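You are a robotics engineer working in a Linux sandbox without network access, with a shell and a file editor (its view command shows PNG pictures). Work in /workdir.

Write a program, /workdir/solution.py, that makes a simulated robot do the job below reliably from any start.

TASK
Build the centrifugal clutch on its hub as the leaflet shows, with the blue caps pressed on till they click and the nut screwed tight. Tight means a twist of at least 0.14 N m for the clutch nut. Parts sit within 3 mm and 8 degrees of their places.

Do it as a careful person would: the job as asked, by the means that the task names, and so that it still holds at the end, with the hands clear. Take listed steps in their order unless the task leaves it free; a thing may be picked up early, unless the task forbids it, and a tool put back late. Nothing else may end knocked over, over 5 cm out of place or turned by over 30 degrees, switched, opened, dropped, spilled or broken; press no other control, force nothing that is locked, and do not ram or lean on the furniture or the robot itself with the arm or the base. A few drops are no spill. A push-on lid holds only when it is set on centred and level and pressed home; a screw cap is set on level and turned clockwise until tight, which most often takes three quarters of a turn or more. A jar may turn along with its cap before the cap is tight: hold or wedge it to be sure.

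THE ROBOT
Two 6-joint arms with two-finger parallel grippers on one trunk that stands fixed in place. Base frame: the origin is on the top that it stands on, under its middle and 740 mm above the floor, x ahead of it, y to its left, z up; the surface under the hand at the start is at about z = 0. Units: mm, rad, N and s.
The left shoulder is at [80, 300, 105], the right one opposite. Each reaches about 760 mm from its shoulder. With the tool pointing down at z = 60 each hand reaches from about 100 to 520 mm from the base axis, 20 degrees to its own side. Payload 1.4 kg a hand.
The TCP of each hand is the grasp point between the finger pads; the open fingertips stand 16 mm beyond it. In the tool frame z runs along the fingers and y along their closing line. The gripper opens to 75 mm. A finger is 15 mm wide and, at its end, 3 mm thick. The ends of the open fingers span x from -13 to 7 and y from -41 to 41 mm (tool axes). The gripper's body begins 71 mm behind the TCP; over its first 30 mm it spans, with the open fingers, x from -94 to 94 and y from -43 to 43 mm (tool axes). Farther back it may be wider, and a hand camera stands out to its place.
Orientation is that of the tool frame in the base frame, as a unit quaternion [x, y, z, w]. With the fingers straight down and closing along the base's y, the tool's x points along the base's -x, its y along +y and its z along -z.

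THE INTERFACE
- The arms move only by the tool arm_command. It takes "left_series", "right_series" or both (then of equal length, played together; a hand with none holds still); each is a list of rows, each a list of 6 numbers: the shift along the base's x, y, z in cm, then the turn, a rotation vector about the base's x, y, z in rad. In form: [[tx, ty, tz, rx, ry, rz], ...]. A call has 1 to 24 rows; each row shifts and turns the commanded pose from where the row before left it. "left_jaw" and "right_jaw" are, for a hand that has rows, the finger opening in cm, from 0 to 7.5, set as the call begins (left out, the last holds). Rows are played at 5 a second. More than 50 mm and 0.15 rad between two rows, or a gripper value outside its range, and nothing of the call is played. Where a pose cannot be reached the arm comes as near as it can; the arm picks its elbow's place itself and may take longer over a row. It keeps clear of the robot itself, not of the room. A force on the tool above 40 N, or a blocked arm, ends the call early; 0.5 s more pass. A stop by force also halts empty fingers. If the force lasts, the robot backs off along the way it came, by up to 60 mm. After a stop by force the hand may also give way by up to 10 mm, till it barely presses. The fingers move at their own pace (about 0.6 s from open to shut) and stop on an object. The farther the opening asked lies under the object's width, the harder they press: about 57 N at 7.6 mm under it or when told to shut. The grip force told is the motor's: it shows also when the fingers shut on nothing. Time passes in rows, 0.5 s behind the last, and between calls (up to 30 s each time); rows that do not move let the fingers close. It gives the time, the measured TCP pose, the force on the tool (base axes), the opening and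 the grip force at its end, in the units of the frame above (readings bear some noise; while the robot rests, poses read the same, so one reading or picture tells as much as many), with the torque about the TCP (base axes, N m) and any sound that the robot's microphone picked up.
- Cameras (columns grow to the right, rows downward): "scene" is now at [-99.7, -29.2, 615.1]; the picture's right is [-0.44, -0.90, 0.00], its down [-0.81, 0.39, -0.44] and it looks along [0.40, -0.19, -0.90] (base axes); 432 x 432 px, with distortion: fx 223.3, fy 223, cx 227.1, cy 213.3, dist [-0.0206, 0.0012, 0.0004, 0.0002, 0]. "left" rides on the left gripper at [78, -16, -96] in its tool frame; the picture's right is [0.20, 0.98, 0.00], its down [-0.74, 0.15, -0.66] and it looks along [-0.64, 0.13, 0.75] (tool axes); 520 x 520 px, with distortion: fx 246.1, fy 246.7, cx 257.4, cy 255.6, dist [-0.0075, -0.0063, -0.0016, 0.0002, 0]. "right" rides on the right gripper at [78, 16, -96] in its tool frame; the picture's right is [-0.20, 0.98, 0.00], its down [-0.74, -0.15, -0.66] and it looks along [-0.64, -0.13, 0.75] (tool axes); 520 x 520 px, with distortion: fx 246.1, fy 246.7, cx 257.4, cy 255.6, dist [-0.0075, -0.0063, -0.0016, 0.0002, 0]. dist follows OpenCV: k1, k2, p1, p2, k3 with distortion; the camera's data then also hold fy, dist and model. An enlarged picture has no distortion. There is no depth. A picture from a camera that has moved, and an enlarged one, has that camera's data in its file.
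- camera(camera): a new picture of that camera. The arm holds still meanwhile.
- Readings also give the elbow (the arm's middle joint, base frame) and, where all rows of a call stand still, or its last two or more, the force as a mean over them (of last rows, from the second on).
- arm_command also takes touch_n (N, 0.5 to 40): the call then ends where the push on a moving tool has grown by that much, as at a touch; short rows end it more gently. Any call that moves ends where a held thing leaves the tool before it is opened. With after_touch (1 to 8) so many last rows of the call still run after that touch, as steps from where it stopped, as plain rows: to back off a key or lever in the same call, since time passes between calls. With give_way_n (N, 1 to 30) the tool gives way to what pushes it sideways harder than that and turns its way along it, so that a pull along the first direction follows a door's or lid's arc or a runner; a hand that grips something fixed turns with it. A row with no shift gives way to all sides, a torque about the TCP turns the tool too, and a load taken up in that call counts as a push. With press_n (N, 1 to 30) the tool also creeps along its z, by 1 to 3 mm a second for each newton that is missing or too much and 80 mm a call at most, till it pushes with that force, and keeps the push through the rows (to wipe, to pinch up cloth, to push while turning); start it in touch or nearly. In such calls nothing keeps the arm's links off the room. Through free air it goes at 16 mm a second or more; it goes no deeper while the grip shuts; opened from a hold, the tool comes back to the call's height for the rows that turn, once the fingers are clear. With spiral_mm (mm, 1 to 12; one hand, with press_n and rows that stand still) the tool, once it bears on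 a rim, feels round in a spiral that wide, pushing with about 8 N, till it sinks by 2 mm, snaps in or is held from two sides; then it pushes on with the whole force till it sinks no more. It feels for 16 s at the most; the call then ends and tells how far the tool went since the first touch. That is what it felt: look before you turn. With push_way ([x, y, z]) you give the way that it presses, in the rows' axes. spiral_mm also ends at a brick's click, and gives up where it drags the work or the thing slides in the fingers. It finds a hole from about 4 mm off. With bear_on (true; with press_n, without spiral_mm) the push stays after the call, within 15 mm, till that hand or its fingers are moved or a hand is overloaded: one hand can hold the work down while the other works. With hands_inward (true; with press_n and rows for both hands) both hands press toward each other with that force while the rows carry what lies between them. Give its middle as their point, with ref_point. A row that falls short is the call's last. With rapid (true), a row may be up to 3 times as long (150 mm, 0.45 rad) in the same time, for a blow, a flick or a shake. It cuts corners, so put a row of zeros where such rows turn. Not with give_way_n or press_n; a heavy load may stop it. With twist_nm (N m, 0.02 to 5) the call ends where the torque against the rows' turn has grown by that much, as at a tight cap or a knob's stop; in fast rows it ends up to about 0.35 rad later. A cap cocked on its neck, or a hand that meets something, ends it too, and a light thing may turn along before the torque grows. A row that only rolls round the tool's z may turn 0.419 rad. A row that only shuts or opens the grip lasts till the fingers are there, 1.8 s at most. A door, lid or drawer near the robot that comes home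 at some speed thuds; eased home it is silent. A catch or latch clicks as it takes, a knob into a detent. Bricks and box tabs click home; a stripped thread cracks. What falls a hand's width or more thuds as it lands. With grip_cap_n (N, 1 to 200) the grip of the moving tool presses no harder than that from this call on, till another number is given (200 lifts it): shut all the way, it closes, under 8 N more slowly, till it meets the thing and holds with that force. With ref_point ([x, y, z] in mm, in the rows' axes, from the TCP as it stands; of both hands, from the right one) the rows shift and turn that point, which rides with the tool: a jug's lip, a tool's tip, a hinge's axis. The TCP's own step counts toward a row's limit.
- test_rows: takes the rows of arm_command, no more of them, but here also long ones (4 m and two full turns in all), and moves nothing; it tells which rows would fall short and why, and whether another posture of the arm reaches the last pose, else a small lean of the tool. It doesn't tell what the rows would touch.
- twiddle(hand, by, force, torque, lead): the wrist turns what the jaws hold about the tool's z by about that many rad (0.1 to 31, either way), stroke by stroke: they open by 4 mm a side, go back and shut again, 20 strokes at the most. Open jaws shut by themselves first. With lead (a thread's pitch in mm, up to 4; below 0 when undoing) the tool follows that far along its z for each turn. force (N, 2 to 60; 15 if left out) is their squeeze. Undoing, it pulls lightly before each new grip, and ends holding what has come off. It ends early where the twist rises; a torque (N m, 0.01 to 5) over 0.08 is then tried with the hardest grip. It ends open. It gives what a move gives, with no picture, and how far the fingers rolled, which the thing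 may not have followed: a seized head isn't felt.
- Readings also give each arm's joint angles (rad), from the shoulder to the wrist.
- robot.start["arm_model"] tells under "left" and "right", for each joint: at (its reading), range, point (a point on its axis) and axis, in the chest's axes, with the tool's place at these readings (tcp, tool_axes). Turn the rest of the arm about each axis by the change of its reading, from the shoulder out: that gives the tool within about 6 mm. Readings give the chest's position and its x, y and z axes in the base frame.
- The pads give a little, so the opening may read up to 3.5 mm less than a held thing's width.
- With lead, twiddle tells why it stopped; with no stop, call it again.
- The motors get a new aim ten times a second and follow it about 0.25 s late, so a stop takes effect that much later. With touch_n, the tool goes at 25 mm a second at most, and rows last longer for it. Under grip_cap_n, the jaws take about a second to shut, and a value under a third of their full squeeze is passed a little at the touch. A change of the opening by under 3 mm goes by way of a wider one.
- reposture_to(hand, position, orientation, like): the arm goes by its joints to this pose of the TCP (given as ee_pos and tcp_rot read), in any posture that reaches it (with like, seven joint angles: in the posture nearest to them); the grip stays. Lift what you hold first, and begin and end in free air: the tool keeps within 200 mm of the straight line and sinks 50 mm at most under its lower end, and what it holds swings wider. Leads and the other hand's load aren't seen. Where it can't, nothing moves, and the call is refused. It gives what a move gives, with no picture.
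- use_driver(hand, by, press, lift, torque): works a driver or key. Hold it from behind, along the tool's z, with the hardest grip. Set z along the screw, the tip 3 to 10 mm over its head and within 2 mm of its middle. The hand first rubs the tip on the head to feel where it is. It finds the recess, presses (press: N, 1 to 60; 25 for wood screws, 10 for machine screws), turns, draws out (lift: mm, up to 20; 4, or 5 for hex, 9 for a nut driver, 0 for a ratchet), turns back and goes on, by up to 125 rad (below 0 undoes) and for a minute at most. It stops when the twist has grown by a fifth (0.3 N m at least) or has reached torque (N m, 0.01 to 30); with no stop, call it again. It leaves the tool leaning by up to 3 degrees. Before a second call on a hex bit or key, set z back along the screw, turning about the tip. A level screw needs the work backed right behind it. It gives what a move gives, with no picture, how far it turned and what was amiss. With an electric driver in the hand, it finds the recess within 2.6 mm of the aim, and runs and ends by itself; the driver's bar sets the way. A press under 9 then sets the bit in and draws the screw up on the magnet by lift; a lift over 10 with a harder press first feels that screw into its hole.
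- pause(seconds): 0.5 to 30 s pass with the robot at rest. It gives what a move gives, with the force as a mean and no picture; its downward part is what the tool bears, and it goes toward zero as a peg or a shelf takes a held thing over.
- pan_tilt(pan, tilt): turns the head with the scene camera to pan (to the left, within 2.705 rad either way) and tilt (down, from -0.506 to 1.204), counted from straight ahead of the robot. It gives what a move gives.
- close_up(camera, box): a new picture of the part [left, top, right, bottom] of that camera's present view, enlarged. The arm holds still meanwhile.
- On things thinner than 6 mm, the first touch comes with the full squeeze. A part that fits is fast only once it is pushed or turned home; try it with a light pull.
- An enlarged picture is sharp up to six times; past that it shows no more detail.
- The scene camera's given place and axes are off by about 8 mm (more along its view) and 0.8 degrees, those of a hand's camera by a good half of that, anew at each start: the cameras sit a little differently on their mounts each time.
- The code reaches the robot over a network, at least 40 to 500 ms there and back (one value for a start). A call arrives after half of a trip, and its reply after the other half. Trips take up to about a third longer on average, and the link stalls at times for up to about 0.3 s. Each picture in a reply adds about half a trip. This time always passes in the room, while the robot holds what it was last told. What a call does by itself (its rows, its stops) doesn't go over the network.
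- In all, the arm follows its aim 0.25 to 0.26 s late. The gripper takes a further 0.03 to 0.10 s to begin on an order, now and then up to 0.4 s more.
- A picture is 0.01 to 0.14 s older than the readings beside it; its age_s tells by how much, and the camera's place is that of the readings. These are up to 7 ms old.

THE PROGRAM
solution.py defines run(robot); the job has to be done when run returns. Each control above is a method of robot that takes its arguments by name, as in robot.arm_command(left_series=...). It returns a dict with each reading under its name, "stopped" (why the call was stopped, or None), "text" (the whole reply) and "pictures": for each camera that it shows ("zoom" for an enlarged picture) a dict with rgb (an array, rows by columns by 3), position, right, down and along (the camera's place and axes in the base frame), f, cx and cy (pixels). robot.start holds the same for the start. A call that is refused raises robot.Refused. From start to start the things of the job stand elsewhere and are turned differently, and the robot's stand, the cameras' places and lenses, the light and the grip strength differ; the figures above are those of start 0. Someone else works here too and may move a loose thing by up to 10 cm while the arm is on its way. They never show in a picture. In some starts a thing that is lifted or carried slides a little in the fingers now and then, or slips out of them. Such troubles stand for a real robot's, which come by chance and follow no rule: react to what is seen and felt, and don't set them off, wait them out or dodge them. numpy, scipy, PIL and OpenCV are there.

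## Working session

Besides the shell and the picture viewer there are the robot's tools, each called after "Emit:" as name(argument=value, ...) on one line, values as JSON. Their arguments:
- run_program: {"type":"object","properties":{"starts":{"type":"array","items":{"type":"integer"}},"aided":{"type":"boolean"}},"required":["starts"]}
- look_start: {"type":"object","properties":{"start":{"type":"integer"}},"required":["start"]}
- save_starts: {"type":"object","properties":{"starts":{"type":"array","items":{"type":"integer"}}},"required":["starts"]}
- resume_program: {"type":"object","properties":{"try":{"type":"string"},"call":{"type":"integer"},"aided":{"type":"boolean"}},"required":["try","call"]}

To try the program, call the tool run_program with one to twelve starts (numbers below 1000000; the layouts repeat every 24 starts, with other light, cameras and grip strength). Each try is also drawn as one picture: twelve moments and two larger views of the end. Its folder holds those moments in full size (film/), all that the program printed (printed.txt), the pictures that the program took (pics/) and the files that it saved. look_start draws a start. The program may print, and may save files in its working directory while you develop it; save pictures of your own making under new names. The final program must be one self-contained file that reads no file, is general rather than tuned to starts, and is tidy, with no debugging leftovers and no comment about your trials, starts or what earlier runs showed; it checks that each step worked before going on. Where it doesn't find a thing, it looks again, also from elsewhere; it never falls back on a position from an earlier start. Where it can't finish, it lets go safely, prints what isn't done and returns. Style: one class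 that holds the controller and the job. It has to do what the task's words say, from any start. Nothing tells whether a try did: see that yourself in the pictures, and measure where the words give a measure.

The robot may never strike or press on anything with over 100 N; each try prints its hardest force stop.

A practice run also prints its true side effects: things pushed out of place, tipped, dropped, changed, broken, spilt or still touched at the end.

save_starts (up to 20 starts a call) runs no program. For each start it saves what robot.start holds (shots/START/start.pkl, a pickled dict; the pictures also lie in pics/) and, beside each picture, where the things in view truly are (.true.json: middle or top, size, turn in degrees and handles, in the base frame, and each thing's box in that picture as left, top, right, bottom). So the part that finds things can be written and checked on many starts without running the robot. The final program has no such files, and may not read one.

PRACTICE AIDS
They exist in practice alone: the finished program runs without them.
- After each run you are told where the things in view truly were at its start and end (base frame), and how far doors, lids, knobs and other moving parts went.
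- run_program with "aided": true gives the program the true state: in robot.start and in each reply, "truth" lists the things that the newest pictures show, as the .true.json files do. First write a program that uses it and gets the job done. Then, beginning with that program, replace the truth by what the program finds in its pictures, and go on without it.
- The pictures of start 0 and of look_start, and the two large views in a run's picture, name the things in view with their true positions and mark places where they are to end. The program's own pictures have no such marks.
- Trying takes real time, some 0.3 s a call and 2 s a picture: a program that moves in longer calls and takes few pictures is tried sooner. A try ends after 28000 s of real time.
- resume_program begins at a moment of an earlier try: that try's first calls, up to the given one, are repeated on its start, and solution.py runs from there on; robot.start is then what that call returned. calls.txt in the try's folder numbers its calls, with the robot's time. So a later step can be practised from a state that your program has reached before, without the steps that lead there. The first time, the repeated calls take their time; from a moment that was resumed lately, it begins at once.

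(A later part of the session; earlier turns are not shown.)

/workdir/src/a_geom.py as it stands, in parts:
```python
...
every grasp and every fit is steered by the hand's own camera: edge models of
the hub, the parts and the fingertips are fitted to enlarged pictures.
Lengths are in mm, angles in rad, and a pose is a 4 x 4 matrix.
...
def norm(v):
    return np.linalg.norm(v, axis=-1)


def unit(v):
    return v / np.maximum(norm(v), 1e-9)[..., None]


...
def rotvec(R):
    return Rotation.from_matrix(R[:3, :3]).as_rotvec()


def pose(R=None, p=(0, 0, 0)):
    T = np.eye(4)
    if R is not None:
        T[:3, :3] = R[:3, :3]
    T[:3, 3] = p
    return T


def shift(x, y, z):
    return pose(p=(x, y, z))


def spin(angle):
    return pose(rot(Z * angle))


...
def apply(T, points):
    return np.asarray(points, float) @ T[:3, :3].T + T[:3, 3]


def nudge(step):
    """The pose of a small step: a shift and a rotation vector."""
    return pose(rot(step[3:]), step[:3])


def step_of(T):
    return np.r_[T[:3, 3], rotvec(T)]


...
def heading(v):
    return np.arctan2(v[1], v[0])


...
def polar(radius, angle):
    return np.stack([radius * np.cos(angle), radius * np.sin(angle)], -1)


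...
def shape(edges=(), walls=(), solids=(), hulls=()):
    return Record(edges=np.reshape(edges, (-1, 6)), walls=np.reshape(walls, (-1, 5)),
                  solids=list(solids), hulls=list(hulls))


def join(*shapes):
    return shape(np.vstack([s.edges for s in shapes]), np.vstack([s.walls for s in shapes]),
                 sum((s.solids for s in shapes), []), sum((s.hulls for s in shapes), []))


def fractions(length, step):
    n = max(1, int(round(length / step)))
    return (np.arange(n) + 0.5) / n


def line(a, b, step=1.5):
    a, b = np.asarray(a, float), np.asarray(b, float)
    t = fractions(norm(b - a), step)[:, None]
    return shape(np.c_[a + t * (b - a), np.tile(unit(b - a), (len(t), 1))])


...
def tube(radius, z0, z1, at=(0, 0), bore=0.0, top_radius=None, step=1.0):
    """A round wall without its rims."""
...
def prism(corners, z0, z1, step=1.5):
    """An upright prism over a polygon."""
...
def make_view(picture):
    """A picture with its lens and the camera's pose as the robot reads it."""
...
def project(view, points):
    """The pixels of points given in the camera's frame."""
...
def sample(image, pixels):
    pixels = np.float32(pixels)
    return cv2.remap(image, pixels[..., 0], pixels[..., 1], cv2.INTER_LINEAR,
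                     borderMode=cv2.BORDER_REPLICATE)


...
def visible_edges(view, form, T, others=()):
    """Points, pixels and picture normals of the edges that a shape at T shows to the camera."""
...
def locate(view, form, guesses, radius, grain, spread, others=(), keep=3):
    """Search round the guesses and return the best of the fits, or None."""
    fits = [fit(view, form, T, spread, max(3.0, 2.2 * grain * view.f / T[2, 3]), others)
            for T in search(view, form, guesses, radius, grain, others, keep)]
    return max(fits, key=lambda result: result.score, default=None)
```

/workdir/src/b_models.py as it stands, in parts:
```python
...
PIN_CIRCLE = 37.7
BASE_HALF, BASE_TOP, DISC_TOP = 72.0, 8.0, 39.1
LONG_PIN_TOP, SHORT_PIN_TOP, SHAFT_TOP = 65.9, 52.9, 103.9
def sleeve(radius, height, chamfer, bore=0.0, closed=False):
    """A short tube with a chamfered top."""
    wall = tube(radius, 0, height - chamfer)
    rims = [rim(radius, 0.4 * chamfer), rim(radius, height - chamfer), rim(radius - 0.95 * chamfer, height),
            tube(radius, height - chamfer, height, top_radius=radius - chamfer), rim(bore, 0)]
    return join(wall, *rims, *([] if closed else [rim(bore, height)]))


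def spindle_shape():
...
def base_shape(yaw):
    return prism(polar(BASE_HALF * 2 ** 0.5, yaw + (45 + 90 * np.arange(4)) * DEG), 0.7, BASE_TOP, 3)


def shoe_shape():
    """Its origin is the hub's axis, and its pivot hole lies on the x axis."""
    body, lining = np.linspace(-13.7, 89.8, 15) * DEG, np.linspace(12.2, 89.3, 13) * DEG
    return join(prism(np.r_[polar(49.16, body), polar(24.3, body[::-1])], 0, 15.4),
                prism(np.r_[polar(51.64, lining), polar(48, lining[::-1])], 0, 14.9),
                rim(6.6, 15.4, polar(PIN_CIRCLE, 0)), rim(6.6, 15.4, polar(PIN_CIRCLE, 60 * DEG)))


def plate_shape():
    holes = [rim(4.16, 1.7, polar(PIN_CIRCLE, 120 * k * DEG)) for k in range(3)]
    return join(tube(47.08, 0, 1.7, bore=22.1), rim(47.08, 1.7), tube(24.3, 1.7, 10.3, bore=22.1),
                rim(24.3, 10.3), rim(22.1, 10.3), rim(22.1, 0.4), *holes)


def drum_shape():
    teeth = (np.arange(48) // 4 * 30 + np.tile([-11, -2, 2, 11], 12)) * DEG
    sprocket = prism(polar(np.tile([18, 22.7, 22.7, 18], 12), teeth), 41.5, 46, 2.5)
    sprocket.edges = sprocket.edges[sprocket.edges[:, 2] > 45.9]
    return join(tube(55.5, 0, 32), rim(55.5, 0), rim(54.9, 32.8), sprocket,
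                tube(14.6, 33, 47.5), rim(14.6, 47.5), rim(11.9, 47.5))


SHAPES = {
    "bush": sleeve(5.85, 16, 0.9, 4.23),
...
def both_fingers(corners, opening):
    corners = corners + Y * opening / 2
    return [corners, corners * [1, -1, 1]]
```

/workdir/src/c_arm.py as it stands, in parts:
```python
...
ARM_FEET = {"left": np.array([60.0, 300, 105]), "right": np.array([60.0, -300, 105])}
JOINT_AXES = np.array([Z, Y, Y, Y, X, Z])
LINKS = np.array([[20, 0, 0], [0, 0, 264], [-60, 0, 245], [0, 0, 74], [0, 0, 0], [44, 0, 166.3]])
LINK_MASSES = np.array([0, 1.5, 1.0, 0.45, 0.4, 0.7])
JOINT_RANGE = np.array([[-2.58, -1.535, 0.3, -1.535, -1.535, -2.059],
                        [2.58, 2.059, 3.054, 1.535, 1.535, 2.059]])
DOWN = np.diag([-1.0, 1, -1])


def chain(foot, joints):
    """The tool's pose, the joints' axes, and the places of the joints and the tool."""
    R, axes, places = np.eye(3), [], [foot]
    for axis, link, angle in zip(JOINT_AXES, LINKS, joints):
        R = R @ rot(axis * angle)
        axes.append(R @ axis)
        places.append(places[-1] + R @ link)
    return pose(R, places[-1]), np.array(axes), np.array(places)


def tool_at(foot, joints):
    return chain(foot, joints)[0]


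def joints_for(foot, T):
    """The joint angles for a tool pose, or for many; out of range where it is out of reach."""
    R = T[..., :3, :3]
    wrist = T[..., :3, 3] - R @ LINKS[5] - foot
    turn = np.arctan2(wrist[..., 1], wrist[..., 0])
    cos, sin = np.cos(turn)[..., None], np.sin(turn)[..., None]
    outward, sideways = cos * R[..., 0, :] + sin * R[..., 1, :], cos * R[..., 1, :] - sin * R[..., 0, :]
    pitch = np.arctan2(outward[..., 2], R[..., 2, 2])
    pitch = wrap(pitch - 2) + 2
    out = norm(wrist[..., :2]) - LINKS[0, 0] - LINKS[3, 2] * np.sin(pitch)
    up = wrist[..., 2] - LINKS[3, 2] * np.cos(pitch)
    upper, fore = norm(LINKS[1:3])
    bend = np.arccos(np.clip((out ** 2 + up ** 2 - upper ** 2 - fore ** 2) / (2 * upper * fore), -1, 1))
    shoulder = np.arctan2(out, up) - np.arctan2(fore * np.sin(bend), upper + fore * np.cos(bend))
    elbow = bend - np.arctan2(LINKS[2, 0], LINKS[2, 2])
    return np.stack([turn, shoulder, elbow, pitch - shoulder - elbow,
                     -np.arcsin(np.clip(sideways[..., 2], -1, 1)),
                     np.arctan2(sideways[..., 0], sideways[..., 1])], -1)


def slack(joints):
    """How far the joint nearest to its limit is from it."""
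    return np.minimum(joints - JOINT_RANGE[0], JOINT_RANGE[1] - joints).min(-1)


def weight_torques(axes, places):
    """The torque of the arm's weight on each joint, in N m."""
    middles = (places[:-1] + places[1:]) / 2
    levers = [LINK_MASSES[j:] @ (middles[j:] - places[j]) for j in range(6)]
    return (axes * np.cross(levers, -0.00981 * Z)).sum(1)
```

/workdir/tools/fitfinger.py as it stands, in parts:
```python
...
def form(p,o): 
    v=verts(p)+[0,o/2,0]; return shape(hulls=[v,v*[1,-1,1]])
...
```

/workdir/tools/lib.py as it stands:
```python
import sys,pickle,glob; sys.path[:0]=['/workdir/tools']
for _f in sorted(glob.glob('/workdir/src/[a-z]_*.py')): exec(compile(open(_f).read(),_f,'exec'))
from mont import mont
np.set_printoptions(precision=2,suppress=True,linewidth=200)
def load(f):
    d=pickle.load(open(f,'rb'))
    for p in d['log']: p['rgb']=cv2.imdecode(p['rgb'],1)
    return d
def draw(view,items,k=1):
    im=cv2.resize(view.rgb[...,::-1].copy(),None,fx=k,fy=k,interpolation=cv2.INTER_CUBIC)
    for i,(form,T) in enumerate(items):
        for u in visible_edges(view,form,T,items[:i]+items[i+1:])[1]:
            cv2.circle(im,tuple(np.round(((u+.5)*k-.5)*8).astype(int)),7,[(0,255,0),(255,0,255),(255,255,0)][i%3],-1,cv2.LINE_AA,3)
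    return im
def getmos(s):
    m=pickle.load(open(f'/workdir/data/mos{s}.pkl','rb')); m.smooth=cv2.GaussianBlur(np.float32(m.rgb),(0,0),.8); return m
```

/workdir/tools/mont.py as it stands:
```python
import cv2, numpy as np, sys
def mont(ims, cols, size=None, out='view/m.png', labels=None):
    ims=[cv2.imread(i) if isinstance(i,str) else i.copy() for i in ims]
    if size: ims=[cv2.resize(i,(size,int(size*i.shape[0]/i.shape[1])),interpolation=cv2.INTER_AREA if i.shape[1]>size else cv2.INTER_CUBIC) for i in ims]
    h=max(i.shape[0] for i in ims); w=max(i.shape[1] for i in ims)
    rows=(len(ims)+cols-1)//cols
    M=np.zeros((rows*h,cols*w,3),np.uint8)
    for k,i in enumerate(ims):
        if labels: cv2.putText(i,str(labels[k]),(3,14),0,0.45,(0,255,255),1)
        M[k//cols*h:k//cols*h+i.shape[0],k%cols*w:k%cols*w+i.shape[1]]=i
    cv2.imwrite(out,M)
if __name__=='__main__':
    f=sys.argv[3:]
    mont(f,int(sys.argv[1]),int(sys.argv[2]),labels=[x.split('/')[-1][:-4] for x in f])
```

```bash
cd /workdir
python3 - <<'E'
import sys; sys.path.insert(0,'tools')
from lib import *
d=load('data/geo.pkl'); L=[p for p in d['log'] if p['tag'] in('washer','washer_all')]
ims=[p['rgb'][...,::-1] for p in L]
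p=L[0]; v=make_view(p); st=p['state']; h='left'
M0=inv(v.pose)@pose(Rotation.from_quat(st[h+'_tcp_rot']).as_matrix(),st[h+'_ee_pos'])
M=locate(v,shape(hulls=both_fingers(FINGER_TIP,st[h+'_opening'])),[shift(0,0,dz)@M0 for dz in range(-14,15,2)],12,.5,[5,5,5,.003,.003,.003]).pose
# rectify plane x=4.7
yy,zz=np.meshgrid(np.arange(-85,85,1/3),np.arange(-90,30,1/3)); im=sample(v.rgb,project(v,apply(M,np.dstack([yy*0+4.7,yy,zz]))))[...,::-1]; im=np.uint8(255*(im/255.)**.6).copy()
for y in range(-80,81,10): cv2.line(im,(int((y+85)*3),0),(int((y+85)*3),360),(0,160,0) if y%50 else (0,0,255))
for z in range(-80,30,10): cv2.line(im,(0,(z+90)*3),(510,(z+90)*3),(0,160,0) if z%50 else (0,0,255))
mont([ims[0],ims[1],ims[4],ims[5],ims[7],im],3,440)
E
```

```text
(no output)
```

View /workdir/view/m.png

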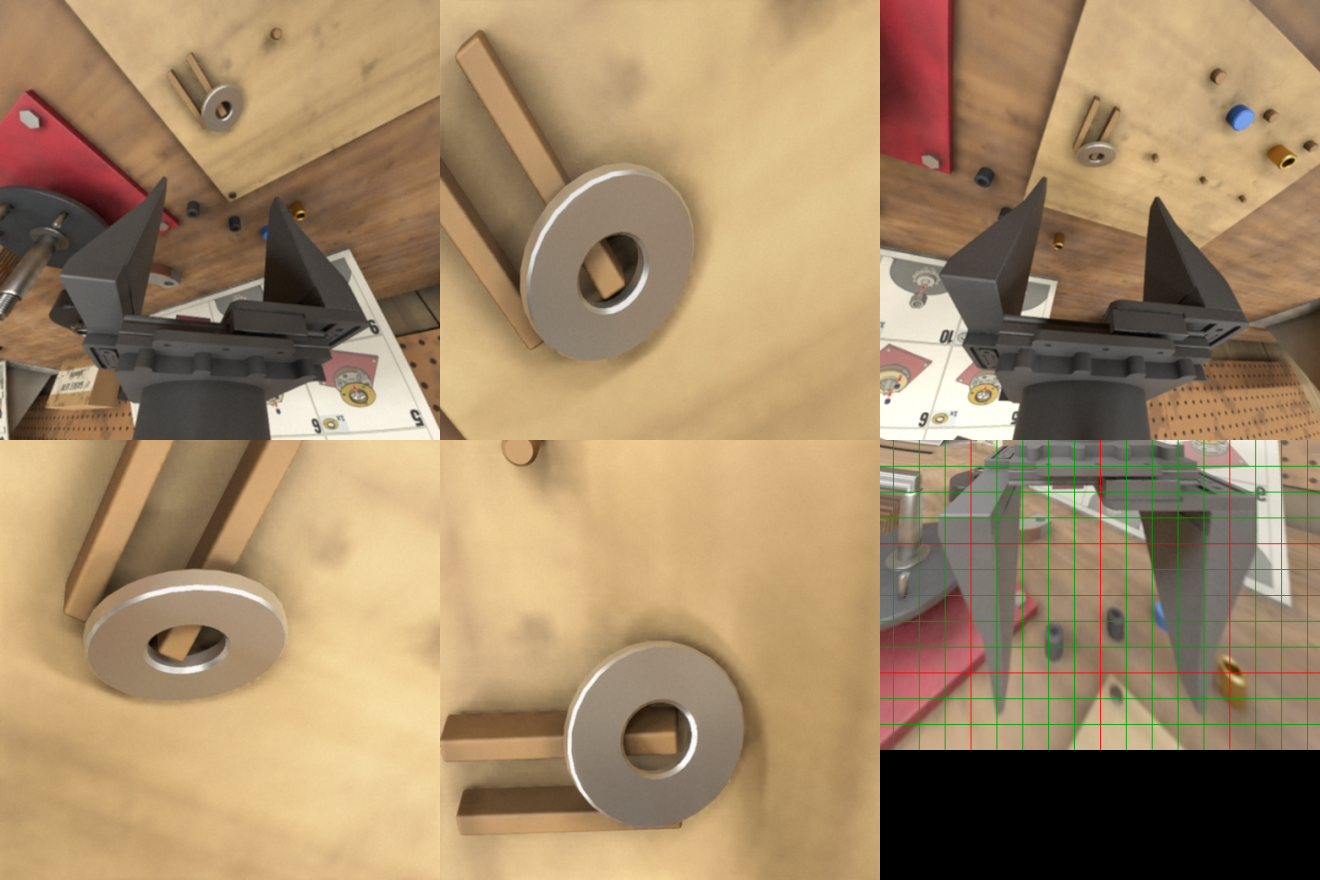

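```bash
cd /workdir; python3 - <<'E'
s=open('src/b_models.py').read()
a=s.index('SHAPES = {'); 
s=s[:a]+'''def kind(form, radius, height, turns, grain, width, tip, grips, force):
    """A kind of part. It looks the same in so many turns about its axis and is searched for with
    that grain. The fingers close on that width with that force, their tips so high above its
    foot; each grip gives the place between them and the direction of the hand's camera."""
    return Record(form=form, radius=radius, height=height, grain=grain, width=width, force=force,
                  turns=np.array([spin(2 * np.pi * k / turns) for k in range(turns)]),
                  grips=[shift(0, 0, tip) @ grip for grip in grips])


ROUND, CENTRED = 36, [np.eye(4)]
BEARING = join(tube(11.37, 0, 48), *[rim(r, z) for r in (11.4, 8.24) for z in (0, 48)])
NUT = join(prism(polar(10.97, 60 * np.arange(6) * DEG), 0, 15, 1), rim(5.24, 15), rim(5.24, 0))
SHOE_GRIPS = [spin(a * DEG) @ shift(37.3, 0, 0) @ spin(b * DEG) for a in (26, 38, 50) for b in (90, -90)]
KINDS = {
    "bush": kind(sleeve(5.85, 16, 0.9, 4.23), 5.85, 16, ROUND, 0.4, 11.7, 5.5, CENTRED, 35),
    "damper": kind(sleeve(6.2, 14, 1.1, 2.92), 6.2, 14, ROUND, 0.4, 12.4, 4.5, CENTRED, 20),
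    "shoe": kind(shoe_shape(), 14, 15.4, 1, 1.2, 28, 4.5, SHOE_GRIPS, 50),
    "plate": kind(plate_shape(), 47, 10.3, 3, 1.5, 48.6, 4, [spin(a * DEG) for a in range(0, 120, 15)], 45),
    "cap": kind(sleeve(6.55, 10, 1.05, 3.9, closed=True), 6.55, 10, ROUND, 0.4, 13.1, 3.5, CENTRED, 35),
    "bearing": kind(BEARING, 11.4, 48, ROUND, 0.8, 22.8, 26, CENTRED, 35),
    "drum": kind(drum_shape(), 55.5, 47.5, 12, 1.5, 44.5, 36.5, [spin(15 * DEG)], 55),
    "washer": kind(sleeve(14, 2.9, 0.45, 5.9), 14, 2.9, ROUND, 0.6, 28, 0.2, CENTRED, 30),
    "nut": kind(NUT, 11, 15, 6, 0.6, 19, 5, CENTRED, 45),
}
SPINDLE = spindle_shape()
BASE_YAW = -44 * DEG
HUB = join(SPINDLE, base_shape(BASE_YAW))

# The leaflet's steps: the part, its places on the hub, and the heights at which its foot meets a pin.
ON_PINS = [spin(120 * k * DEG) for k in range(3)]
STEPS = [
    ("bush", [T @ shift(PIN_CIRCLE, 0, DISC_TOP) for T in ON_PINS], [LONG_PIN_TOP]),
    ("damper", [T @ spin(60 * DEG) @ shift(PIN_CIRCLE, 0, DISC_TOP) for T in ON_PINS], [SHORT_PIN_TOP]),
    ("shoe", [T @ shift(0, 0, DISC_TOP) for T in ON_PINS], [55.1]),
    ("plate", [shift(0, 0, 55.1)], [LONG_PIN_TOP]),
    ("cap", [T @ shift(PIN_CIRCLE, 0, 57.5) for T in ON_PINS], [LONG_PIN_TOP]),
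    ("bearing", [shift(0, 0, 41.3)], [SHAFT_TOP, 89]),
    ("drum", [shift(0, 0, 41.3)], [58]),
    ("washer", [shift(0, 0, 89.3)], [SHAFT_TOP]),
    ("nut", [shift(0, 0, 92.2)], [SHAFT_TOP]),
]

# One finger in the tool frame, with y counted from its pad: the tip and the wider root.
FINGER_TIP = np.array([[4.72, 0, 15.75], [4.72, 2.84, 15.75], [-6.9, 0, 15.75], [-6.9, 2.84, 15.75],
                       [4.67, 0, -14], [4.67, 8.26, -14], [-30.3, 0, -14], [-30.3, 7, -14]])
FINGER_ROOT = np.r_[FINGER_TIP[4:], [[6.5, 0, -62], [6.5, 21, -62], [-68, 0, -62], [-68, 19, -62]]]
PALM = np.array([[x, y, z] for x in (-90, 8) for y in (-46, 46) for z in (-62, -100)])
BETWEEN_TIPS = np.array([-1.1, 0, 15.75])


def both_fingers(corners, opening):
    corners = corners + Y * opening / 2
    return [corners, corners * [1, -1, 1]]


def hand_balls(opening):
    """The hand with its camera as balls (x, y, z, radius), with more to spare away from the tips."""
    points = []
    for hull, levels in ((FINGER_TIP, (0, 0.3, 0.65)), (FINGER_ROOT, (0, 0.25, 0.5, 0.75, 1))):
        for level in levels:
            a, b, c, d = hull[:4] + level * (hull[4:] - hull[:4])
            points += [a, c, *np.linspace(b, d, 3 + int(norm(d - b) / 14))]
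    points = np.vstack([*both_fingers(np.array(points), opening), PALM])
    bulges = [[85, 0, -104, 36], [40, 0, -120, 16], [-44, 0, -135, 40], [-44, 0, -175, 55]]
    return np.r_[np.c_[points, 0.03 * norm(points - BETWEEN_TIPS)], bulges]


# ---------------------------------------------------------------- room to move
# A block is an upright box with rounded corners: x, y, top, corner radius, half length, half width, yaw.

def block(at, top, radius, half=(0, 0), yaw=0):
    return [*at[:2], top, radius, *half, yaw]


def middle(part):
    """The middle of a part's body."""
    beside = polar(34, 38 * DEG) if part.name == "shoe" else (0, 0)
    return apply(part.pose, [*beside, KINDS[part.name].height / 2])


def part_blocks(part):
    sort = KINDS[part.name]
    top = apply(part.pose, sort.form.edges[:, :3])[:, 2].max()
    if part.name == "shoe":
        cores = np.c_[polar(38, np.linspace(0, 76, 5) * DEG), np.full(5, sort.height / 2)]
    else:
        cores = np.outer([0.5] if abs(part.pose[2, 2]) > 0.9 else [0.2, 0.5, 0.8], Z * sort.height)
    return [block(core, top, sort.radius) for core in apply(part.pose, cores)]


def gaps(points, blocks):
    """The distance of each point from the nearest block, negative inside one."""
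    least = np.full(points.shape[:-1], 999.0)
    low, high = points.reshape(-1, 3).min(0), points.reshape(-1, 3).max(0)
    for x, y, top, radius, length, width, yaw in blocks:
        if norm(np.clip([x, y, min(top, high[2])], low, high) - [x, y, min(top, high[2])]) > radius + length + width + 40:
            continue
        dx, dy = points[..., 0] - x, points[..., 1] - y
        if length:
            u = np.abs(dx * np.cos(yaw) + dy * np.sin(yaw)) - length
            v = np.abs(dy * np.cos(yaw) - dx * np.sin(yaw)) - width
            beside = np.maximum(u, v) - radius
        else:
            beside = np.hypot(dx, dy) - radius
        least = np.minimum(least, np.maximum(beside, points[..., 2] - top))
    return least


def clearance(poses, balls, blocks):
    """For each tool pose, how far the balls that ride on the tool stay from the blocks."""
    points = balls[:, :3] @ np.swapaxes(poses[..., :3, :3], -1, -2) + poses[..., None, :3, 3]
    return (gaps(np.float32(points), blocks) - balls[:, 3]).min(-1)
'''
open('src/b_models.py','w').write(s)
s=open('src/c_arm.py').read()
s=s[:s.index('def weight_torques')]
a=s.index('def chain'); b=s.index('def joints_for')
s=s[:a]+'''def tool_at(foot, joints):
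    R, place = np.eye(3), foot
    for axis, link, angle in zip(JOINT_AXES, LINKS, joints):
        R = R @ rot(axis * angle)
        place = place + R @ link
    return pose(R, place)


'''+s[b:]
s=s.replace("LINK_MASSES = np.array([0, 1.5, 1.0, 0.45, 0.4, 0.7])\n","")
s=s.replace("DOWN = np.diag([-1.0, 1, -1])\n",'''DOWN = np.diag([-1.0, 1, -1])
RESTS = np.array([[0, -0.6, 1.55, 0.4, 0, 0], [0, 0.45, 0.55, 0.3, 0, 0]])
BACKLASH = 0.1 * DEG

# What makes an arm's readings differ from the truth: offsets of the six joints, and small steps
# of its foot, of its tool, and of its tool in the present posture alone. Usual values and spreads.
UNITS = np.r_[[DEG] * 6, [1, 1, 1, DEG, DEG, DEG] * 3]
USUAL_ERROR = UNITS * np.r_[0, 0.65, 0.2, 0, 0, 0, 0, 0, 0, 0, -1, 0, 1.3, 0, -0.8, 0, 0.15, -0.3, np.zeros(6)]
ERROR_SPREAD = UNITS * np.r_[1.2, 0.4, 0.5, 2.3, 1.5, 2.3, 10, 7, 2, 0.3, 0.3, 0.1,
                             0.5, 0.5, 0.5, 0.3, 0.3, 0.2, 0.9, 0.9, 0.9, 0.3, 0.3, 0.25]
''')
s+='''def true_tool(arm, read, error):
    """Where the tool is when it is read at this pose."""
    joints = joints_for(arm.foot, read) + error[:6] + [arm.play, 0, 0, 0, 0, 0]
    return shift(*arm.foot) @ nudge(error[6:12]) @ tool_at(np.zeros(3), joints) @ nudge(error[12:18] + error[18:])


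def joints_to_reach(arm, T):
    """The joint readings at which the tool truly is at this pose, or at these poses."""
    foot, tool = shift(*arm.foot) @ nudge(arm.error[6:12]), nudge(arm.error[12:18] + arm.error[18:])
    return joints_for(np.zeros(3), inv(foot) @ T @ inv(tool)) - arm.error[:6]


def raised(arm, T, height):
    """The pose lifted to a height, and leaning outward as far as the wrist then needs."""
    place = np.r_[T[:2, 3], height]
    across = np.cross(unit((place - arm.foot) * [1, 1, 0]), Z)
    poses = np.array([pose(rot(across * lean * DEG) @ T[:3, :3], place) for lean in range(0, 60, 2)])
    return poses[np.argmax(np.minimum(slack(joints_to_reach(arm, poses)), 0.01))]


def sweep(foot, start, end):
    """Tool poses, a row apart, on the even way between two sets of joint angles."""
    fine = [tool_at(foot, joints) for joints in np.linspace(start, end, 9)]
    steps = np.array([step_of(inv(a) @ b) for a, b in zip(fine, fine[1:])])
    rows = int(8 * max(norm(steps[:, :3]).max() / 42, norm(steps[:, 3:]).max() / 0.135)) + 1
    return [tool_at(foot, joints) for joints in np.linspace(start, end, rows + 1)[1:]]
'''
open('src/c_arm.py','w').write(s)
E
cat > src/e_job.py <<'E'


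# ---------------------------------------------------------------- the job

class ClutchBuilder:
    """Steers the two arms by their cameras and builds the clutch."""

    def __init__(self, robot):
        self.robot = robot
        self.reading = robot.start
        self.arms = [self.new_arm(side) for side in ARM_FEET]
        self.hub = None
        self.loose, self.fitted = [], []
        self.floors, self.fixtures = [], []

    def new_arm(self, side):
        arm = Record(side=side, foot=ARM_FEET[side], error=USUAL_ERROR.copy(), doubt=np.diag(ERROR_SPREAD ** 2),
                     play=0.0, view=make_view(self.robot.start["pictures"][side]), part=None, grasp=None, rest=None)
        arm.aim = self.read_tool(arm)
        arm.mount = inv(arm.view.pose) @ arm.aim
        arm.joints = joints_for(arm.foot, arm.aim)
        return arm

    # ------------------------------------------------------------ moving

    def read_tool(self, arm):
        turn = Rotation.from_quat(self.reading[arm.side + "_tcp_rot"])
        return pose(turn.as_matrix(), self.reading[arm.side + "_ee_pos"])

    def tool(self, arm):
        return true_tool(arm, self.read_tool(arm), arm.error)

    def opening(self, arm):
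        return self.reading[arm.side + "_opening"]

    def take_reading(self, arm, reading):
        """What was learnt about one posture fades as the arm leaves it."""
        self.reading, arm.rest = reading, None
        joints = joints_for(arm.foot, self.read_tool(arm))
        arm.play = np.clip(arm.play - joints[0] + arm.joints[0], -BACKLASH, BACKLASH)
        kept = np.r_[np.ones(18), np.full(6, np.exp(-0.03 - norm(joints - arm.joints) / 0.8))]
        arm.error = arm.error * kept
        arm.doubt = arm.doubt * np.outer(kept, kept) + np.diag(ERROR_SPREAD ** 2 * (1.00002 - kept ** 2))
        arm.joints = joints

    def play(self, arm, aims, jaw=None, **options):
        """Command these poses, a row each. Returns what the robot told."""
        if jaw is not None:
            options[arm.side + "_jaw"] = float(np.clip(jaw, 0, 75)) / 10
        told = ""
        for first in range(0, len(aims), 24):
            rows = []
            for aim in aims[first:first + 24]:
                rows.append(np.r_[(aim - arm.aim)[:3, 3] / 10, rotvec(aim @ inv(arm.aim))].tolist())
                arm.aim = aim
            self.take_reading(arm, self.robot.arm_command(**{arm.side + "_series": rows}, **options))
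            told += self.reading["text"]
            if self.reading["stopped"]:
                arm.aim = self.read_tool(arm)
                raise RuntimeError(f"the {arm.side} arm was stopped: {self.reading['stopped']}")
        return told

    def glide(self, arm, postures, **options):
        """Move through these sets of joint angles, easing into the last."""
        postures = [joints_for(arm.foot, arm.aim), *np.clip(postures, *JOINT_RANGE)]
        aims = [arm.aim] + [T for a, b in zip(postures, postures[1:]) for T in sweep(arm.foot, a, b)]
        nearly = aims[-1] @ nudge(0.25 * step_of(inv(aims[-1]) @ aims[-2]))
        self.play(arm, aims[1:-1] + [nearly, aims[-1], aims[-1]], **options)

    def slide(self, arm, by, pace=12, wait=0, **options):
        """Shift the commanded pose by so much, after standing still for some rows."""
        shares = np.r_[np.zeros(wait), np.linspace(0, 1, int(norm(by) / pace) + 2)[1:], 1]
        return self.play(arm, [shift(*by * share) @ arm.aim for share in shares], **options)

    def settle(self, arm, point, goal, within, tries=6):
        """Ease the sticking joints on till a point of the tool is at its goal."""
        for _ in range(tries):
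            off = goal - apply(self.tool(arm), point)
            if norm(off * [1, 1, 0.5]) < within:
                return
            self.play(arm, [shift(*np.clip(0.8 * off, -4, 4)) @ arm.aim])

    def blocks(self, without=None):
        """Everything that stands in the way; floors count a little lower, as fingertips may touch them."""
        floors = [[x, y, top - 5, *rest] for x, y, top, *rest in self.floors]
        return floors + self.fixtures + [each for part in self.loose + self.fitted if part is not without
                                         for each in part_blocks(part)]

    def travel(self, arm, target, **options):
        """Go up, across and down to a tool pose, no higher than it takes to stay clear."""
        balls, blocks = hand_balls(max(self.opening(arm), options.get("jaw", 0))), self.blocks(arm.part)
        if arm.part:
            load = apply(inv(arm.grasp), KINDS[arm.part.name].form.edges[::5, :3])
            balls = np.r_[balls, np.c_[load, np.full(len(load), 2)]]
        ends = self.tool(arm), target
        for height in min(T[2, 3] for T in ends) + np.arange(0, 260, 15):
            up, down = ([joints_to_reach(arm, raised(arm, T, z)) for z in
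                         np.linspace(T[2, 3], max(height, T[2, 3]), int(max(height - T[2, 3], 0) / 35 + 1.99))]
                        for T in ends)
            across = [true_tool(arm, tool_at(arm.foot, joints), arm.error) for joints in
                      np.linspace(up[-1], down[-1], int(norm(up[-1] - down[-1]) / 0.06) + 2)]
            if clearance(np.array(across), balls, blocks).min() > 16:
                break
        self.glide(arm, up[1:] + down[::-1], **options)
        off = step_of(inv(arm.aim) @ self.read_tool(arm))
        if norm(off[:3]) > 15 or norm(off[3:]) > 6 * DEG:
            raise RuntimeError(f"the {arm.side} arm did not arrive")

    def rest(self, arm, which=0):
        """Lift an arm out of the other's way and out of the head's view."""
        if arm.rest != which:
            self.travel(arm, true_tool(arm, tool_at(arm.foot, RESTS[which]), arm.error))
            arm.rest = which

    # ------------------------------------------------------------ looking with a hand

    def enlarge(self, camera, whole, pixels):
        """A close-up of the part of a camera's view that holds these pixels."""
        full = len(whole.rgb)
        low, high = np.clip([pixels.min(0), pixels.max(0)], 0, full)
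        size = int(np.clip((high - low).max(), np.ceil(full / 6), full))
        left, top = np.clip((low + high - size) / 2, 0, full - size).astype(int).tolist()
        reply = self.robot.close_up(camera=camera, box=[left, top, left + size, top + size])
        return make_view(reply["pictures"]["zoom"])

    def hand_view(self, arm, form, T, margin):
        """A close-up of a shape at T (camera frame), with the hand itself masked."""
        points = apply(T, form.edges[:, :3])
        pixels = project(arm.view, np.r_[points - margin * (X + Y), points + margin * (X + Y)])
        view = self.enlarge(arm.side, arm.view, pixels)
        opening = self.opening(arm)
        for hull in [*both_fingers(FINGER_TIP, opening), *both_fingers(FINGER_ROOT, opening), PALM]:
            cv2.fillConvexPoly(view.masked, cv2.convexHull(np.int32(project(view, apply(arm.mount, hull)))), 1)
        view.masked = cv2.dilate(view.masked, np.ones((2 * int(view.f / 250) + 3,) * 2))
        return view

    def find_fingers(self, arm):
        """Learn from the open fingertips how the camera sits on the hand."""
        fingers = shape(hulls=both_fingers(FINGER_TIP, self.opening(arm)))
        view = self.enlarge(arm.side, arm.view, project(arm.view, arm.mount[:3, 3]) + [[-105], [105]])
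        found = locate(view, fingers, [shift(0, 0, depth) @ arm.mount for depth in range(-14, 15, 2)],
                       12, 0.5, [5, 5, 5, 0.003, 0.003, 0.003])
        trace(view, "fingers", fingers, found, arm.mount)
        if found and found.score > 0.6:
            arm.mount = found.pose
            return True
        return False

    def sight(self, arm, form, where, spread, grain, others=(), turns=(0,), least=0.5):
        """Find a shape that should be at where, within spread, and correct the arm's error by it.

        Returns its pose, or None if it is not seen there.
        """
        read = self.read_tool(arm)

        def expected(error):
            return arm.mount @ inv(true_tool(arm, read, error)) @ where

        guess = expected(arm.error)
        slope = np.array([step_of(inv(guess) @ expected(arm.error + step)) for step in np.eye(24) * 1e-4]).T / 1e-4
        doubt = slope @ arm.doubt @ slope.T + np.diag(np.square(spread))
        vague = np.sqrt(np.linalg.eigvalsh(doubt[:3, :3])[-1])
        radius = 3 * vague + 3
        others = [(KINDS[part.name].form, guess @ inv(where) @ part.pose) for part in others]
        if arm.part:
            others.append((KINDS[arm.part.name].form, arm.mount @ inv(arm.grasp)))
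        depths = np.arange(-int(vague / 2.5), int(vague / 2.5) + 1) * 5
        guesses = [shift(*unit(guess[:3, 3]) * depth) @ guess @ spin(turn) for depth in depths for turn in turns]
        view = self.hand_view(arm, form, guess, radius)
        found = locate(view, form, guesses, radius, grain, 2 * doubt, others, keep=4)
        trace(view, "sight %.1f" % vague, form, found, guess, others)
        if not found or found.score < least:
            return None
        gain = arm.doubt @ slope.T @ np.linalg.solve(np.eye(6) + found.info @ doubt, found.info)
        arm.error = arm.error + gain @ step_of(inv(guess) @ found.pose)
        arm.doubt = arm.doubt - gain @ slope @ arm.doubt
        arm.doubt = (arm.doubt + arm.doubt.T) / 2
        return self.tool(arm) @ inv(arm.mount) @ found.pose

    def sight_hub(self, arm):
        spread = [0.1, 0.1, 0.2, 0.002, 0.002, 0.002]
        if self.sight(arm, HUB, self.hub, spread, 1.5, self.fitted, np.array([-3, 0, 3]) * DEG) is None:
            raise RuntimeError("the hand's camera does not find the hub")

    def sight_part(self, arm, part, spread):
        sort = KINDS[part.name]
        turns = [0] if len(sort.turns) in (1, ROUND) else (fractions(12, 1) - 0.5) * 2 * np.pi / len(sort.turns)
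        yaw = 1e-3 if len(sort.turns) == ROUND else 0.3 if len(sort.turns) > 1 else 0.05
        lean = 0.1 if part.name == "washer" else 0.03
        seen = self.sight(arm, sort.form, part.pose, [spread, spread, 1, lean, lean, yaw], sort.grain, turns=turns)
        if seen is None:
            raise RuntimeError(f"the {part.name} is not where it was")
        part.pose = seen

    def sight_load(self, arm):
        """Measure how the part sits between the fingers."""
        sort, guess = KINDS[arm.part.name], arm.mount @ inv(arm.grasp)
        self.check_grip(arm)
        view = self.hand_view(arm, sort.form, guess, 6)
        yaw = 1e-3 if len(sort.turns) == ROUND else 0.05
        found = locate(view, sort.form, [guess], 6, sort.grain, [2, 2, 2, 0.05, 0.05, yaw])
        trace(view, "load", sort.form, found, guess)
        if not found or found.score < 0.45:
            raise RuntimeError(f"the {arm.part.name} does not sit right in the fingers")
        arm.grasp = inv(found.pose) @ arm.mount

    # ------------------------------------------------------------ planning

    def pose_costs(self, arm, poses, opening, blocks, rise):
        """How awkward each tool pose is: near a joint's limit, there or rise higher, or near things."""
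        joints = joints_to_reach(arm, poses)
        spare = np.minimum(slack(joints), slack(joints_to_reach(arm, shift(0, 0, rise) @ poses)))
        costs = np.where((spare > 0.015) & (poses[..., 2, 2] < -0.6), 2 * np.exp(-np.abs(spare) / 0.05), np.inf)
        costs += 0.05 * joints[..., 5] ** 2
        fair = np.isfinite(costs)
        if fair.any():
            room = clearance(poses[fair], hand_balls(opening), blocks)
            sightline = np.c_[np.linspace(BETWEEN_TIPS, inv(arm.mount)[:3, 3], 14)[2:], np.full(12, 6)]
            costs[fair] += np.where(room > -2, 4 * np.exp(-np.maximum(room, -2) / 2), np.inf)
            costs[fair] += np.clip(1 - clearance(poses[fair], sightline, blocks) / 5, 0, 1.5)
        return costs

    def plan(self, arm, part, places, rise):
        """The best way for an arm to take a part and set it in one of these places."""
        sort, blocks = KINDS[part.name], self.blocks(part)
        leans = np.array([0] if part.name == "nut" else [-24, -16, -8, 0, 8, 16, 24, 32]) * DEG
        grasps = np.array([grip @ pose(rot(Y * lean) @ rot(X * np.pi)) @ shift(*-BETWEEN_TIPS)
                           for grip in sort.grips for lean in leans])
        picks = part.pose @ sort.turns @ grasps[:, None]
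        taking = self.pose_costs(arm, picks, sort.width + 11, blocks, 15)
        costs = taking.min(1) + np.tile(3 * leans ** 2, len(sort.grips))
        best = Record(cost=np.inf)
        for place in places if np.isfinite(costs).any() else ():
            total = costs + self.pose_costs(arm, place @ sort.turns @ grasps[:, None], sort.width + 4, blocks, rise).min(1)
            k = total.argmin()
            if total[k] < best.cost:
                best = Record(cost=total[k], arm=arm, part=part, place=place, grasp=grasps[k],
                              turn=sort.turns[taking[k].argmin()])
        return best

    # ------------------------------------------------------------ handling parts

    def check_grip(self, arm):
        if abs(self.opening(arm) + 1 - KINDS[arm.part.name].width) > 4:
            raise RuntimeError(f"the {arm.part.name} is not between the fingers")

    def pick(self, plan):
        arm, part, sort = plan.arm, plan.part, KINDS[plan.part.name]
        for other in self.arms:
            if other is not arm:
                self.rest(other)
        grasp = plan.turn @ plan.grasp
        above = max(each[2] for each in part_blocks(part)) - apply(part.pose @ grasp, BETWEEN_TIPS)[2]
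        self.travel(arm, shift(0, 0, above + 28) @ part.pose @ grasp, jaw=sort.width + 11, grip_cap_n=200)
        self.sight_part(arm, part, 3)
        target = part.pose @ grasp
        self.glide(arm, [joints_to_reach(arm, raised(arm, target, target[2, 3] + above + 5))])
        self.sight_part(arm, part, 1)
        target = part.pose @ grasp
        self.glide(arm, [joints_to_reach(arm, target)])
        self.settle(arm, BETWEEN_TIPS, apply(target, BETWEEN_TIPS), 0.9, 3)
        note("pick", part.name, step_of(inv(target) @ self.tool(arm)))
        arm.part, arm.grasp = part, plan.grasp
        self.play(arm, [arm.aim], jaw=0, grip_cap_n=sort.force)
        note("grip", self.opening(arm), self.reading[arm.side + "_grip_force"])
        self.check_grip(arm)
        self.slide(arm, 14 * Z, 7)
        self.sight_load(arm)

    def let_go(self, arm):
        """Take the load off the fingers, open them a little and draw them up."""
        sort, arm.part = KINDS[arm.part.name], None
        relaxed = self.read_tool(arm)
        easing = sweep(arm.foot, joints_for(arm.foot, arm.aim), arm.joints)
        self.play(arm, easing)
        self.play(arm, [relaxed] * 2, jaw=sort.width + 5)
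        T = self.tool(arm)
        self.glide(arm, [joints_to_reach(arm, raised(arm, T, T[2, 3] + up)) for up in (6, 14, 30)])

    def fit_part(self, plan, entries):
        arm, part, sort = plan.arm, plan.part, KINDS[plan.part.name]
        seat_z = plan.place[2, 3]
        seats = plan.place @ sort.turns
        seat = seats[self.pose_costs(arm, seats @ arm.grasp, sort.width + 4, self.blocks(part), entries[0] + 4 - seat_z).argmin()]
        self.travel(arm, shift(0, 0, SHAFT_TOP + 14 - seat_z) @ seat @ arm.grasp)
        self.check_grip(arm)
        self.sight_hub(arm)
        hover = shift(0, 0, entries[0] + 3 - seat_z) @ seat
        T = hover @ arm.grasp
        self.glide(arm, [joints_to_reach(arm, raised(arm, T, z)) for z in np.linspace(self.tool(arm)[2, 3], T[2, 3], 4)])
        self.sight_load(arm)
        self.sight_hub(arm)
        foot = middle(Record(name=part.name, pose=np.eye(4))) * [1, 1, 0]
        point = apply(inv(arm.grasp), foot)

        def state(tag):
            note(tag, step_of(inv(seat @ shift(*foot)) @ self.tool(arm) @ inv(arm.grasp) @ shift(*foot)), self.reading[arm.side + "_ft_force"], self.opening(arm))
            return apply(self.tool(arm), point)[2]

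        def lower_to(z):
            now = apply(true_tool(arm, arm.aim, arm.error), point)[2]
            return self.slide(arm, (z - now) * Z, 5)

        state("hover")
        self.settle(arm, point, apply(hover, foot), 0.5)
        state("settled")
        for entry in entries:
            lower_to(entry - 9)
            for radius in (2.5, 5):
                if state("entered") < entry - 4.5:
                    break
                centre = arm.aim
                self.play(arm, [shift(*polar(radius, a), 0) @ centre for a in np.arange(12) * np.pi / 4] + [centre])
        lower_to(seat_z - 7)
        state("seated")
        if part.name == "cap":
            for k in range(5):
                told = self.slide(arm, -10 * Z, 5)
                state("pressed")
                if "click" in told:
                    note(told[-200:])
                    break
        if part.name == "nut":
            return
        self.let_go(arm)
        self.loose = [each for each in self.loose if each is not part]
        part.pose = seat
        self.sight_part(arm, part, 1)
        note("FITTED", part.name, step_of(inv(seat) @ part.pose))
        part.pose = seat
        self.fitted.append(part)

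    def free_spots(self, part):
        """Upright places on the table where both hands have room to work."""
        grid = np.array([[x, y, 0] for x in range(140, 420, 20) for y in range(-200, 201, 20)], float)
        room = gaps(grid, self.floors[1:] + self.blocks(part)[len(self.floors):]) - norm(KINDS[part.name].form.edges[:, :2] - middle(Record(name=part.name, pose=np.eye(4)))[:2]).max()
        stretch = np.max([norm(grid[:, :2] - arm.foot[:2]) for arm in self.arms], 0)
        merit = np.minimum(room, 40) - np.maximum(stretch - 380, 0) / 4
        spot = grid[merit.argmax()]
        foot = middle(Record(name=part.name, pose=np.eye(4))) * [1, 1, 0]
        return [shift(*spot) @ spin(a) @ shift(*-foot) for a in np.arange(0, 2 * np.pi / len(KINDS[part.name].turns), 0.52)]

    def set_down(self, plan):
        arm, part, sort = plan.arm, plan.part, KINDS[plan.part.name]
        places = plan.place @ sort.turns
        place = places[self.pose_costs(arm, places @ arm.grasp, sort.width + 4, self.blocks(part), 15).argmin()]
        self.travel(arm, shift(0, 0, 15) @ place @ arm.grasp)
        self.check_grip(arm)
        self.slide(arm, -20 * Z, 6)
        self.let_go(arm)
        part.pose = place
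        self.sight_part(arm, part, 2)

    def fit_next(self, name, seats, entries):
        seats = [self.hub @ seat for seat in seats]
        seats = [seat for seat in seats if not any(part.name == name and norm(middle(part) - middle(Record(name=name, pose=seat))) < 5 for part in self.fitted)]
        parts = [part for part in self.loose if part.name == name]
        rise = entries[0] + 4 - seats[0][2, 3]
        plan = min((self.plan(arm, part, seats, rise) for arm in self.arms for part in parts), key=lambda plan: plan.cost)
        note("PLAN", name, plan.cost)
        if plan.cost < 8:
            self.pick(plan)
            self.fit_part(plan, entries)
            return
        plan = min((self.plan(arm, part, self.free_spots(part), 15) for arm in self.arms for part in parts), key=lambda plan: plan.cost)
        note("RELAY", name, plan.cost)
        if plan.cost == np.inf:
            raise RuntimeError(f"no hand can take a {name}")
        self.pick(plan)
        self.set_down(plan)

    def build(self):
        if self.hub is None:
            for arm in self.arms:
                self.find_fingers(arm)
            self.survey()
        for name, seats, entries in STEPS:
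            while sum(part.name == name for part in self.fitted) < len(seats):
                checkpoint(self)
                self.fit_next(name, seats, entries)
        checkpoint(self)


def run(robot):
    ClutchBuilder(robot).build()
E
cat > tools/harness.py <<'E'
"""dev harness: tracing, checkpoints, resume"""
import lib,os,time,traceback
from lib import *
S=Record(calls=0,n=0,log=None,t0=time.time(),truth={})
class Spy:
    def __init__(s,r): s.r=r; s.start=r.start; s.Refused=r.Refused
    def __getattr__(s,k):
        def f(**kw):
            S.calls+=1; r=getattr(s.r,k)(**kw); S.last=r
            if r.get('pictures'): S.truth=r.get('truth')
            extra=[l for l in r['text'].split('\n') if not l.startswith(('clock','left','right','chest','head')) and 'times; it has' not in l and l.strip()]
            if extra: note('TEXT',k,' | '.join(extra)[:400])
            return r
        return f
def fmt(x):
    if isinstance(x,(np.ndarray,list)):
        x=np.array(x,float)
        if x.shape==(6,): x=x/UNITS[6:12]
        return '['+' '.join('%.1f'%v for v in x.ravel())+']'
    return '%.2f'%x if isinstance(x,(float,np.floating)) else str(x)
def note(*a):
    if S.log is None: S.log=open('trace.txt','w')
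    print(S.calls,*map(fmt,a),file=S.log,flush=True)
def trace(view,tag,form,found,guess,others=()):
    if found: note(tag,found.score,found.count,step_of(inv(guess)@found.pose))
    else: note(tag,'nothing')
    im=view.rgb[...,::-1].copy(); cv2.drawContours(im,cv2.findContours(view.masked,cv2.RETR_LIST,cv2.CHAIN_APPROX_SIMPLE)[0],-1,(255,0,255))
    for u in visible_edges(view,form,found.pose if found else guess,others)[1]: cv2.circle(im,tuple(np.round(u*8).astype(int)),8,(0,255,0),-1,cv2.LINE_AA,3)
    cv2.putText(im,'%s %.2f'%(tag,found.score if found else 0),(3,510),0,.6,(0,255,255),2); cv2.imwrite('t%04d.jpg'%S.calls,im,[1,85])
    name=[k for k,v in KINDS.items() if v.form is form]
    with open('views.pkl','ab') as f: pickle.dump(dict(call=S.calls,tag=tag,name=name[0] if name else 'hub',jpg=cv2.imencode('.jpg',view.rgb,[1,96,cv2.IMWRITE_JPEG_SAMPLING_FACTOR,cv2.IMWRITE_JPEG_SAMPLING_FACTOR_444])[1],lens=view.lens,mask=cv2.imencode('.png',view.masked)[1],guess=guess,found=found),f)
def checkpoint(b):
    pickle.dump({k:v for k,v in b.__dict__.items() if k not in('robot','reading')} | {'arms':[Record(**{**a.__dict__,'view':Record(**{**a.view.__dict__,'smooth':None,'rgb':[0]*520,'masked':None})}) for a in b.arms]},open('ck%d.pkl'%S.calls,'wb'))
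    note('CK','t=%.0f'%(time.time()-S.t0),'clock',b.reading.get('clock'))
    pickle.dump({k:v for k,v in b.reading.items() if k not in('pictures','truth')},open('rd%d.pkl'%S.calls,'wb'))
lib.note,lib.trace,lib.checkpoint=note,trace,checkpoint
def make(robot,resume=None):
    if not resume: return ClutchBuilder(Spy(robot))
    run,call=resume; b=ClutchBuilder.__new__(ClutchBuilder); b.__dict__=pickle.load(open(f'/workdir/runs/{run}/ck{call}.pkl','rb'))
    b.reading=pickle.load(open(f'/workdir/runs/{run}/rd{call}.pkl','rb')); b.robot=Spy(robot); S.calls=call; return b
def go(f):
    try: f()
    except Exception: note(traceback.format_exc()[-700:])
    note('END t=%.0f'%(time.time()-S.t0))
E
cat > solution.py <<'E'
import sys; sys.path.insert(0,'/workdir/tools')
from harness import *
def survey(self):
    s=0
    self.hub=shift(311.7,-125.4,0)@spin(44*DEG)
    self.floors=[block((0,0),0,5000),block(self.hub[:2,3],8,0,(72,72),0)]
    self.fixtures=[block(apply(self.hub,[*o.at,0]),o.z1+1.5*(o.radius<6),o.radius) for o in SPINDLE.solids]+[block((0,0),700,45)]+[block(f,140,55) for f in ARM_FEET.values()]
    for t in pickle.load(open('/workdir/data/truth.pkl','rb'))[s]:
        if t['kind'] not in KINDS: continue
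        self.loose.append(Record(name=t['kind'],pose=pickle.load(open('/workdir/data/poses0.pkl','rb'))[len(self.loose)]))
ClutchBuilder.survey=survey
def run(robot): go(make(robot).build)
E
python3 - <<'E'
import sys; sys.path.insert(0,'tools')
from lib import *
T=pickle.load(open('data/truth.pkl','rb')); print(T[0][0]); m=getmos(0); C=inv(m.pose)
for t in T[0]:
    if t['kind']=='shoe':
        c=np.array(t['centre']); r=locate(m,KINDS['shoe'].form,[C@shift(*c[:2],0)@spin(a*DEG)@shift(*-polar(34,38*DEG),0) for a in range(0,360,5)],20,1.2,[5,5,3,.01,.01,.1]); W=m.pose@r.pose; print(t,r.score,heading(W[:,0])/DEG,middle(Record(name='shoe',pose=W)))
    if t['kind'] in('washer',): print(t)
    if t['kind'] in('bush','nut','drum','plate'):
        c=np.array(t['centre']); r=locate(m,KINDS[t['kind']].form,[C@shift(*c[:2],0)@spin(a*DEG) for a in range(0,120,5)],15,.6,[5,5,3,.01,.01,.1]); W=m.pose@r.pose; print(t['kind'],c,t['yaw'] if 'yaw' in t else '',r.score,heading(W[:,0])/DEG,W[:3,3])
E
```

```text
{'name': 'clutch shoe', 'centre': [165.0, -340.0, 8.0], 'size': [61.0, 51.0, 16.0], 'yaw': -107.0, 'tilt': 0, 'foot_top_z': [0.0, 16.0], 'kind': 'shoe'}
{'name': 'clutch shoe', 'centre': [165.0, -340.0, 8.0], 'size': [61.0, 51.0, 16.0], 'yaw': -107.0, 'tilt': 0, 'foot_top_z': [0.0, 16.0], 'kind': 'shoe'} 0.5731572456405387 -93.99925179326767 [ 163.46 -346.52    4.01]
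{'name': 'clutch shoe', 'centre': [434.0, -150.0, 8.0], 'size': [61.0, 51.0, 16.0], 'yaw': 77.0, 'tilt': 0, 'foot_top_z': [0.0, 16.0], 'kind': 'shoe'} 0.8855188155394874 90.43967785043603 [ 433.75 -153.39    2.43]
bush [255. 162.  17.] -33.0 0.7262858606782812 50.0000168579201 [257.2  156.74   1.72]
{'name': 'clutch shoe', 'centre': [249.0, -364.0, 8.0], 'size': [61.0, 51.0, 16.0], 'yaw': -4.0, 'tilt': 0, 'foot_top_z': [0.0, 16.0], 'kind': 'shoe'} 0.789127646637918 9.74920386075865 [ 249.68 -368.33    2.3 ]
plate [ 129. -520.    6.] 174.0 0.11238880185038994 60.12529558221445 [ 127.62 -506.24   -1.93]
drum [ 451. -295.   24.] 9.0 0.7147399492497557 68.66603521907449 [ 453.08 -302.79   -9.45]
{'name': 'thrust washer', 'centre': [313.0, 38.0, 16.0], 'size': [28.0, 28.0, 3.0], 'yaw': -103.0, 'tilt': 27, 'foot_top_z': [6.0, 27.0], 'kind': 'washer'}
nut [ 264. -263.    8.] 19.0 0.8380012457230891 108.25213748295121 [ 261.72 -266.56   -1.67]
bush [431.  49.   8.] -32.0 0.7661588123052497 99.99999271337894 [428.48  42.36  -0.56]
bush [104. -54.   8.] -171.0 0.6452493528087718 30.000013655898634 [102.81 -58.73  -0.62]
```

```bash
cd /workdir; python3 - <<'E'
import sys; sys.path.insert(0,'tools')
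from lib import *
T=pickle.load(open('data/truth.pkl','rb')); m=getmos(0); C=inv(m.pose); P=[]
for t in T[0]:
    k=t['kind']
    if k not in KINDS: continue
    mid=middle(Record(name=k,pose=np.eye(4)))
    W=shift(*t['centre'])@spin((t['yaw']+{'shoe':13.4,'nut':30}.get(k,0))*DEG)@shift(*-mid)
    if k=='washer':
        r=locate(m,KINDS[k].form,[C@W@pose(rot(np.r_[polar(27*DEG,a*DEG),0])) for a in range(0,360,20)],15,.6,[3,3,3,.1,.1,.001]); W[:3,:3]=(m.pose@r.pose)[:3,:3]; print(r.score,W[:3,2])
    else: W[2,3]=t['foot_top_z'][0]
    P.append(W)
pickle.dump(P,open('data/poses0.pkl','wb')); print(len(P),[t['kind'] for t in T[0]])
E
cat > tools/tr.sh <<'E'
#!/bin/sh
# tr.sh [run] : newest run dir
ls -d /workdir/runs/${1:-}* | tail -1
E
chmod +x tools/tr.sh
```

```text
0.753622041439779 [0.38 0.25 0.89]
17 ['shoe', 'shoe', 'bush', 'shoe', 'plate', 'bearing', 'drum', 'washer', 'cap', 'cap', 'nut', 'bush', 'damper', 'damper', 'cap', 'damper', 'bush']
```

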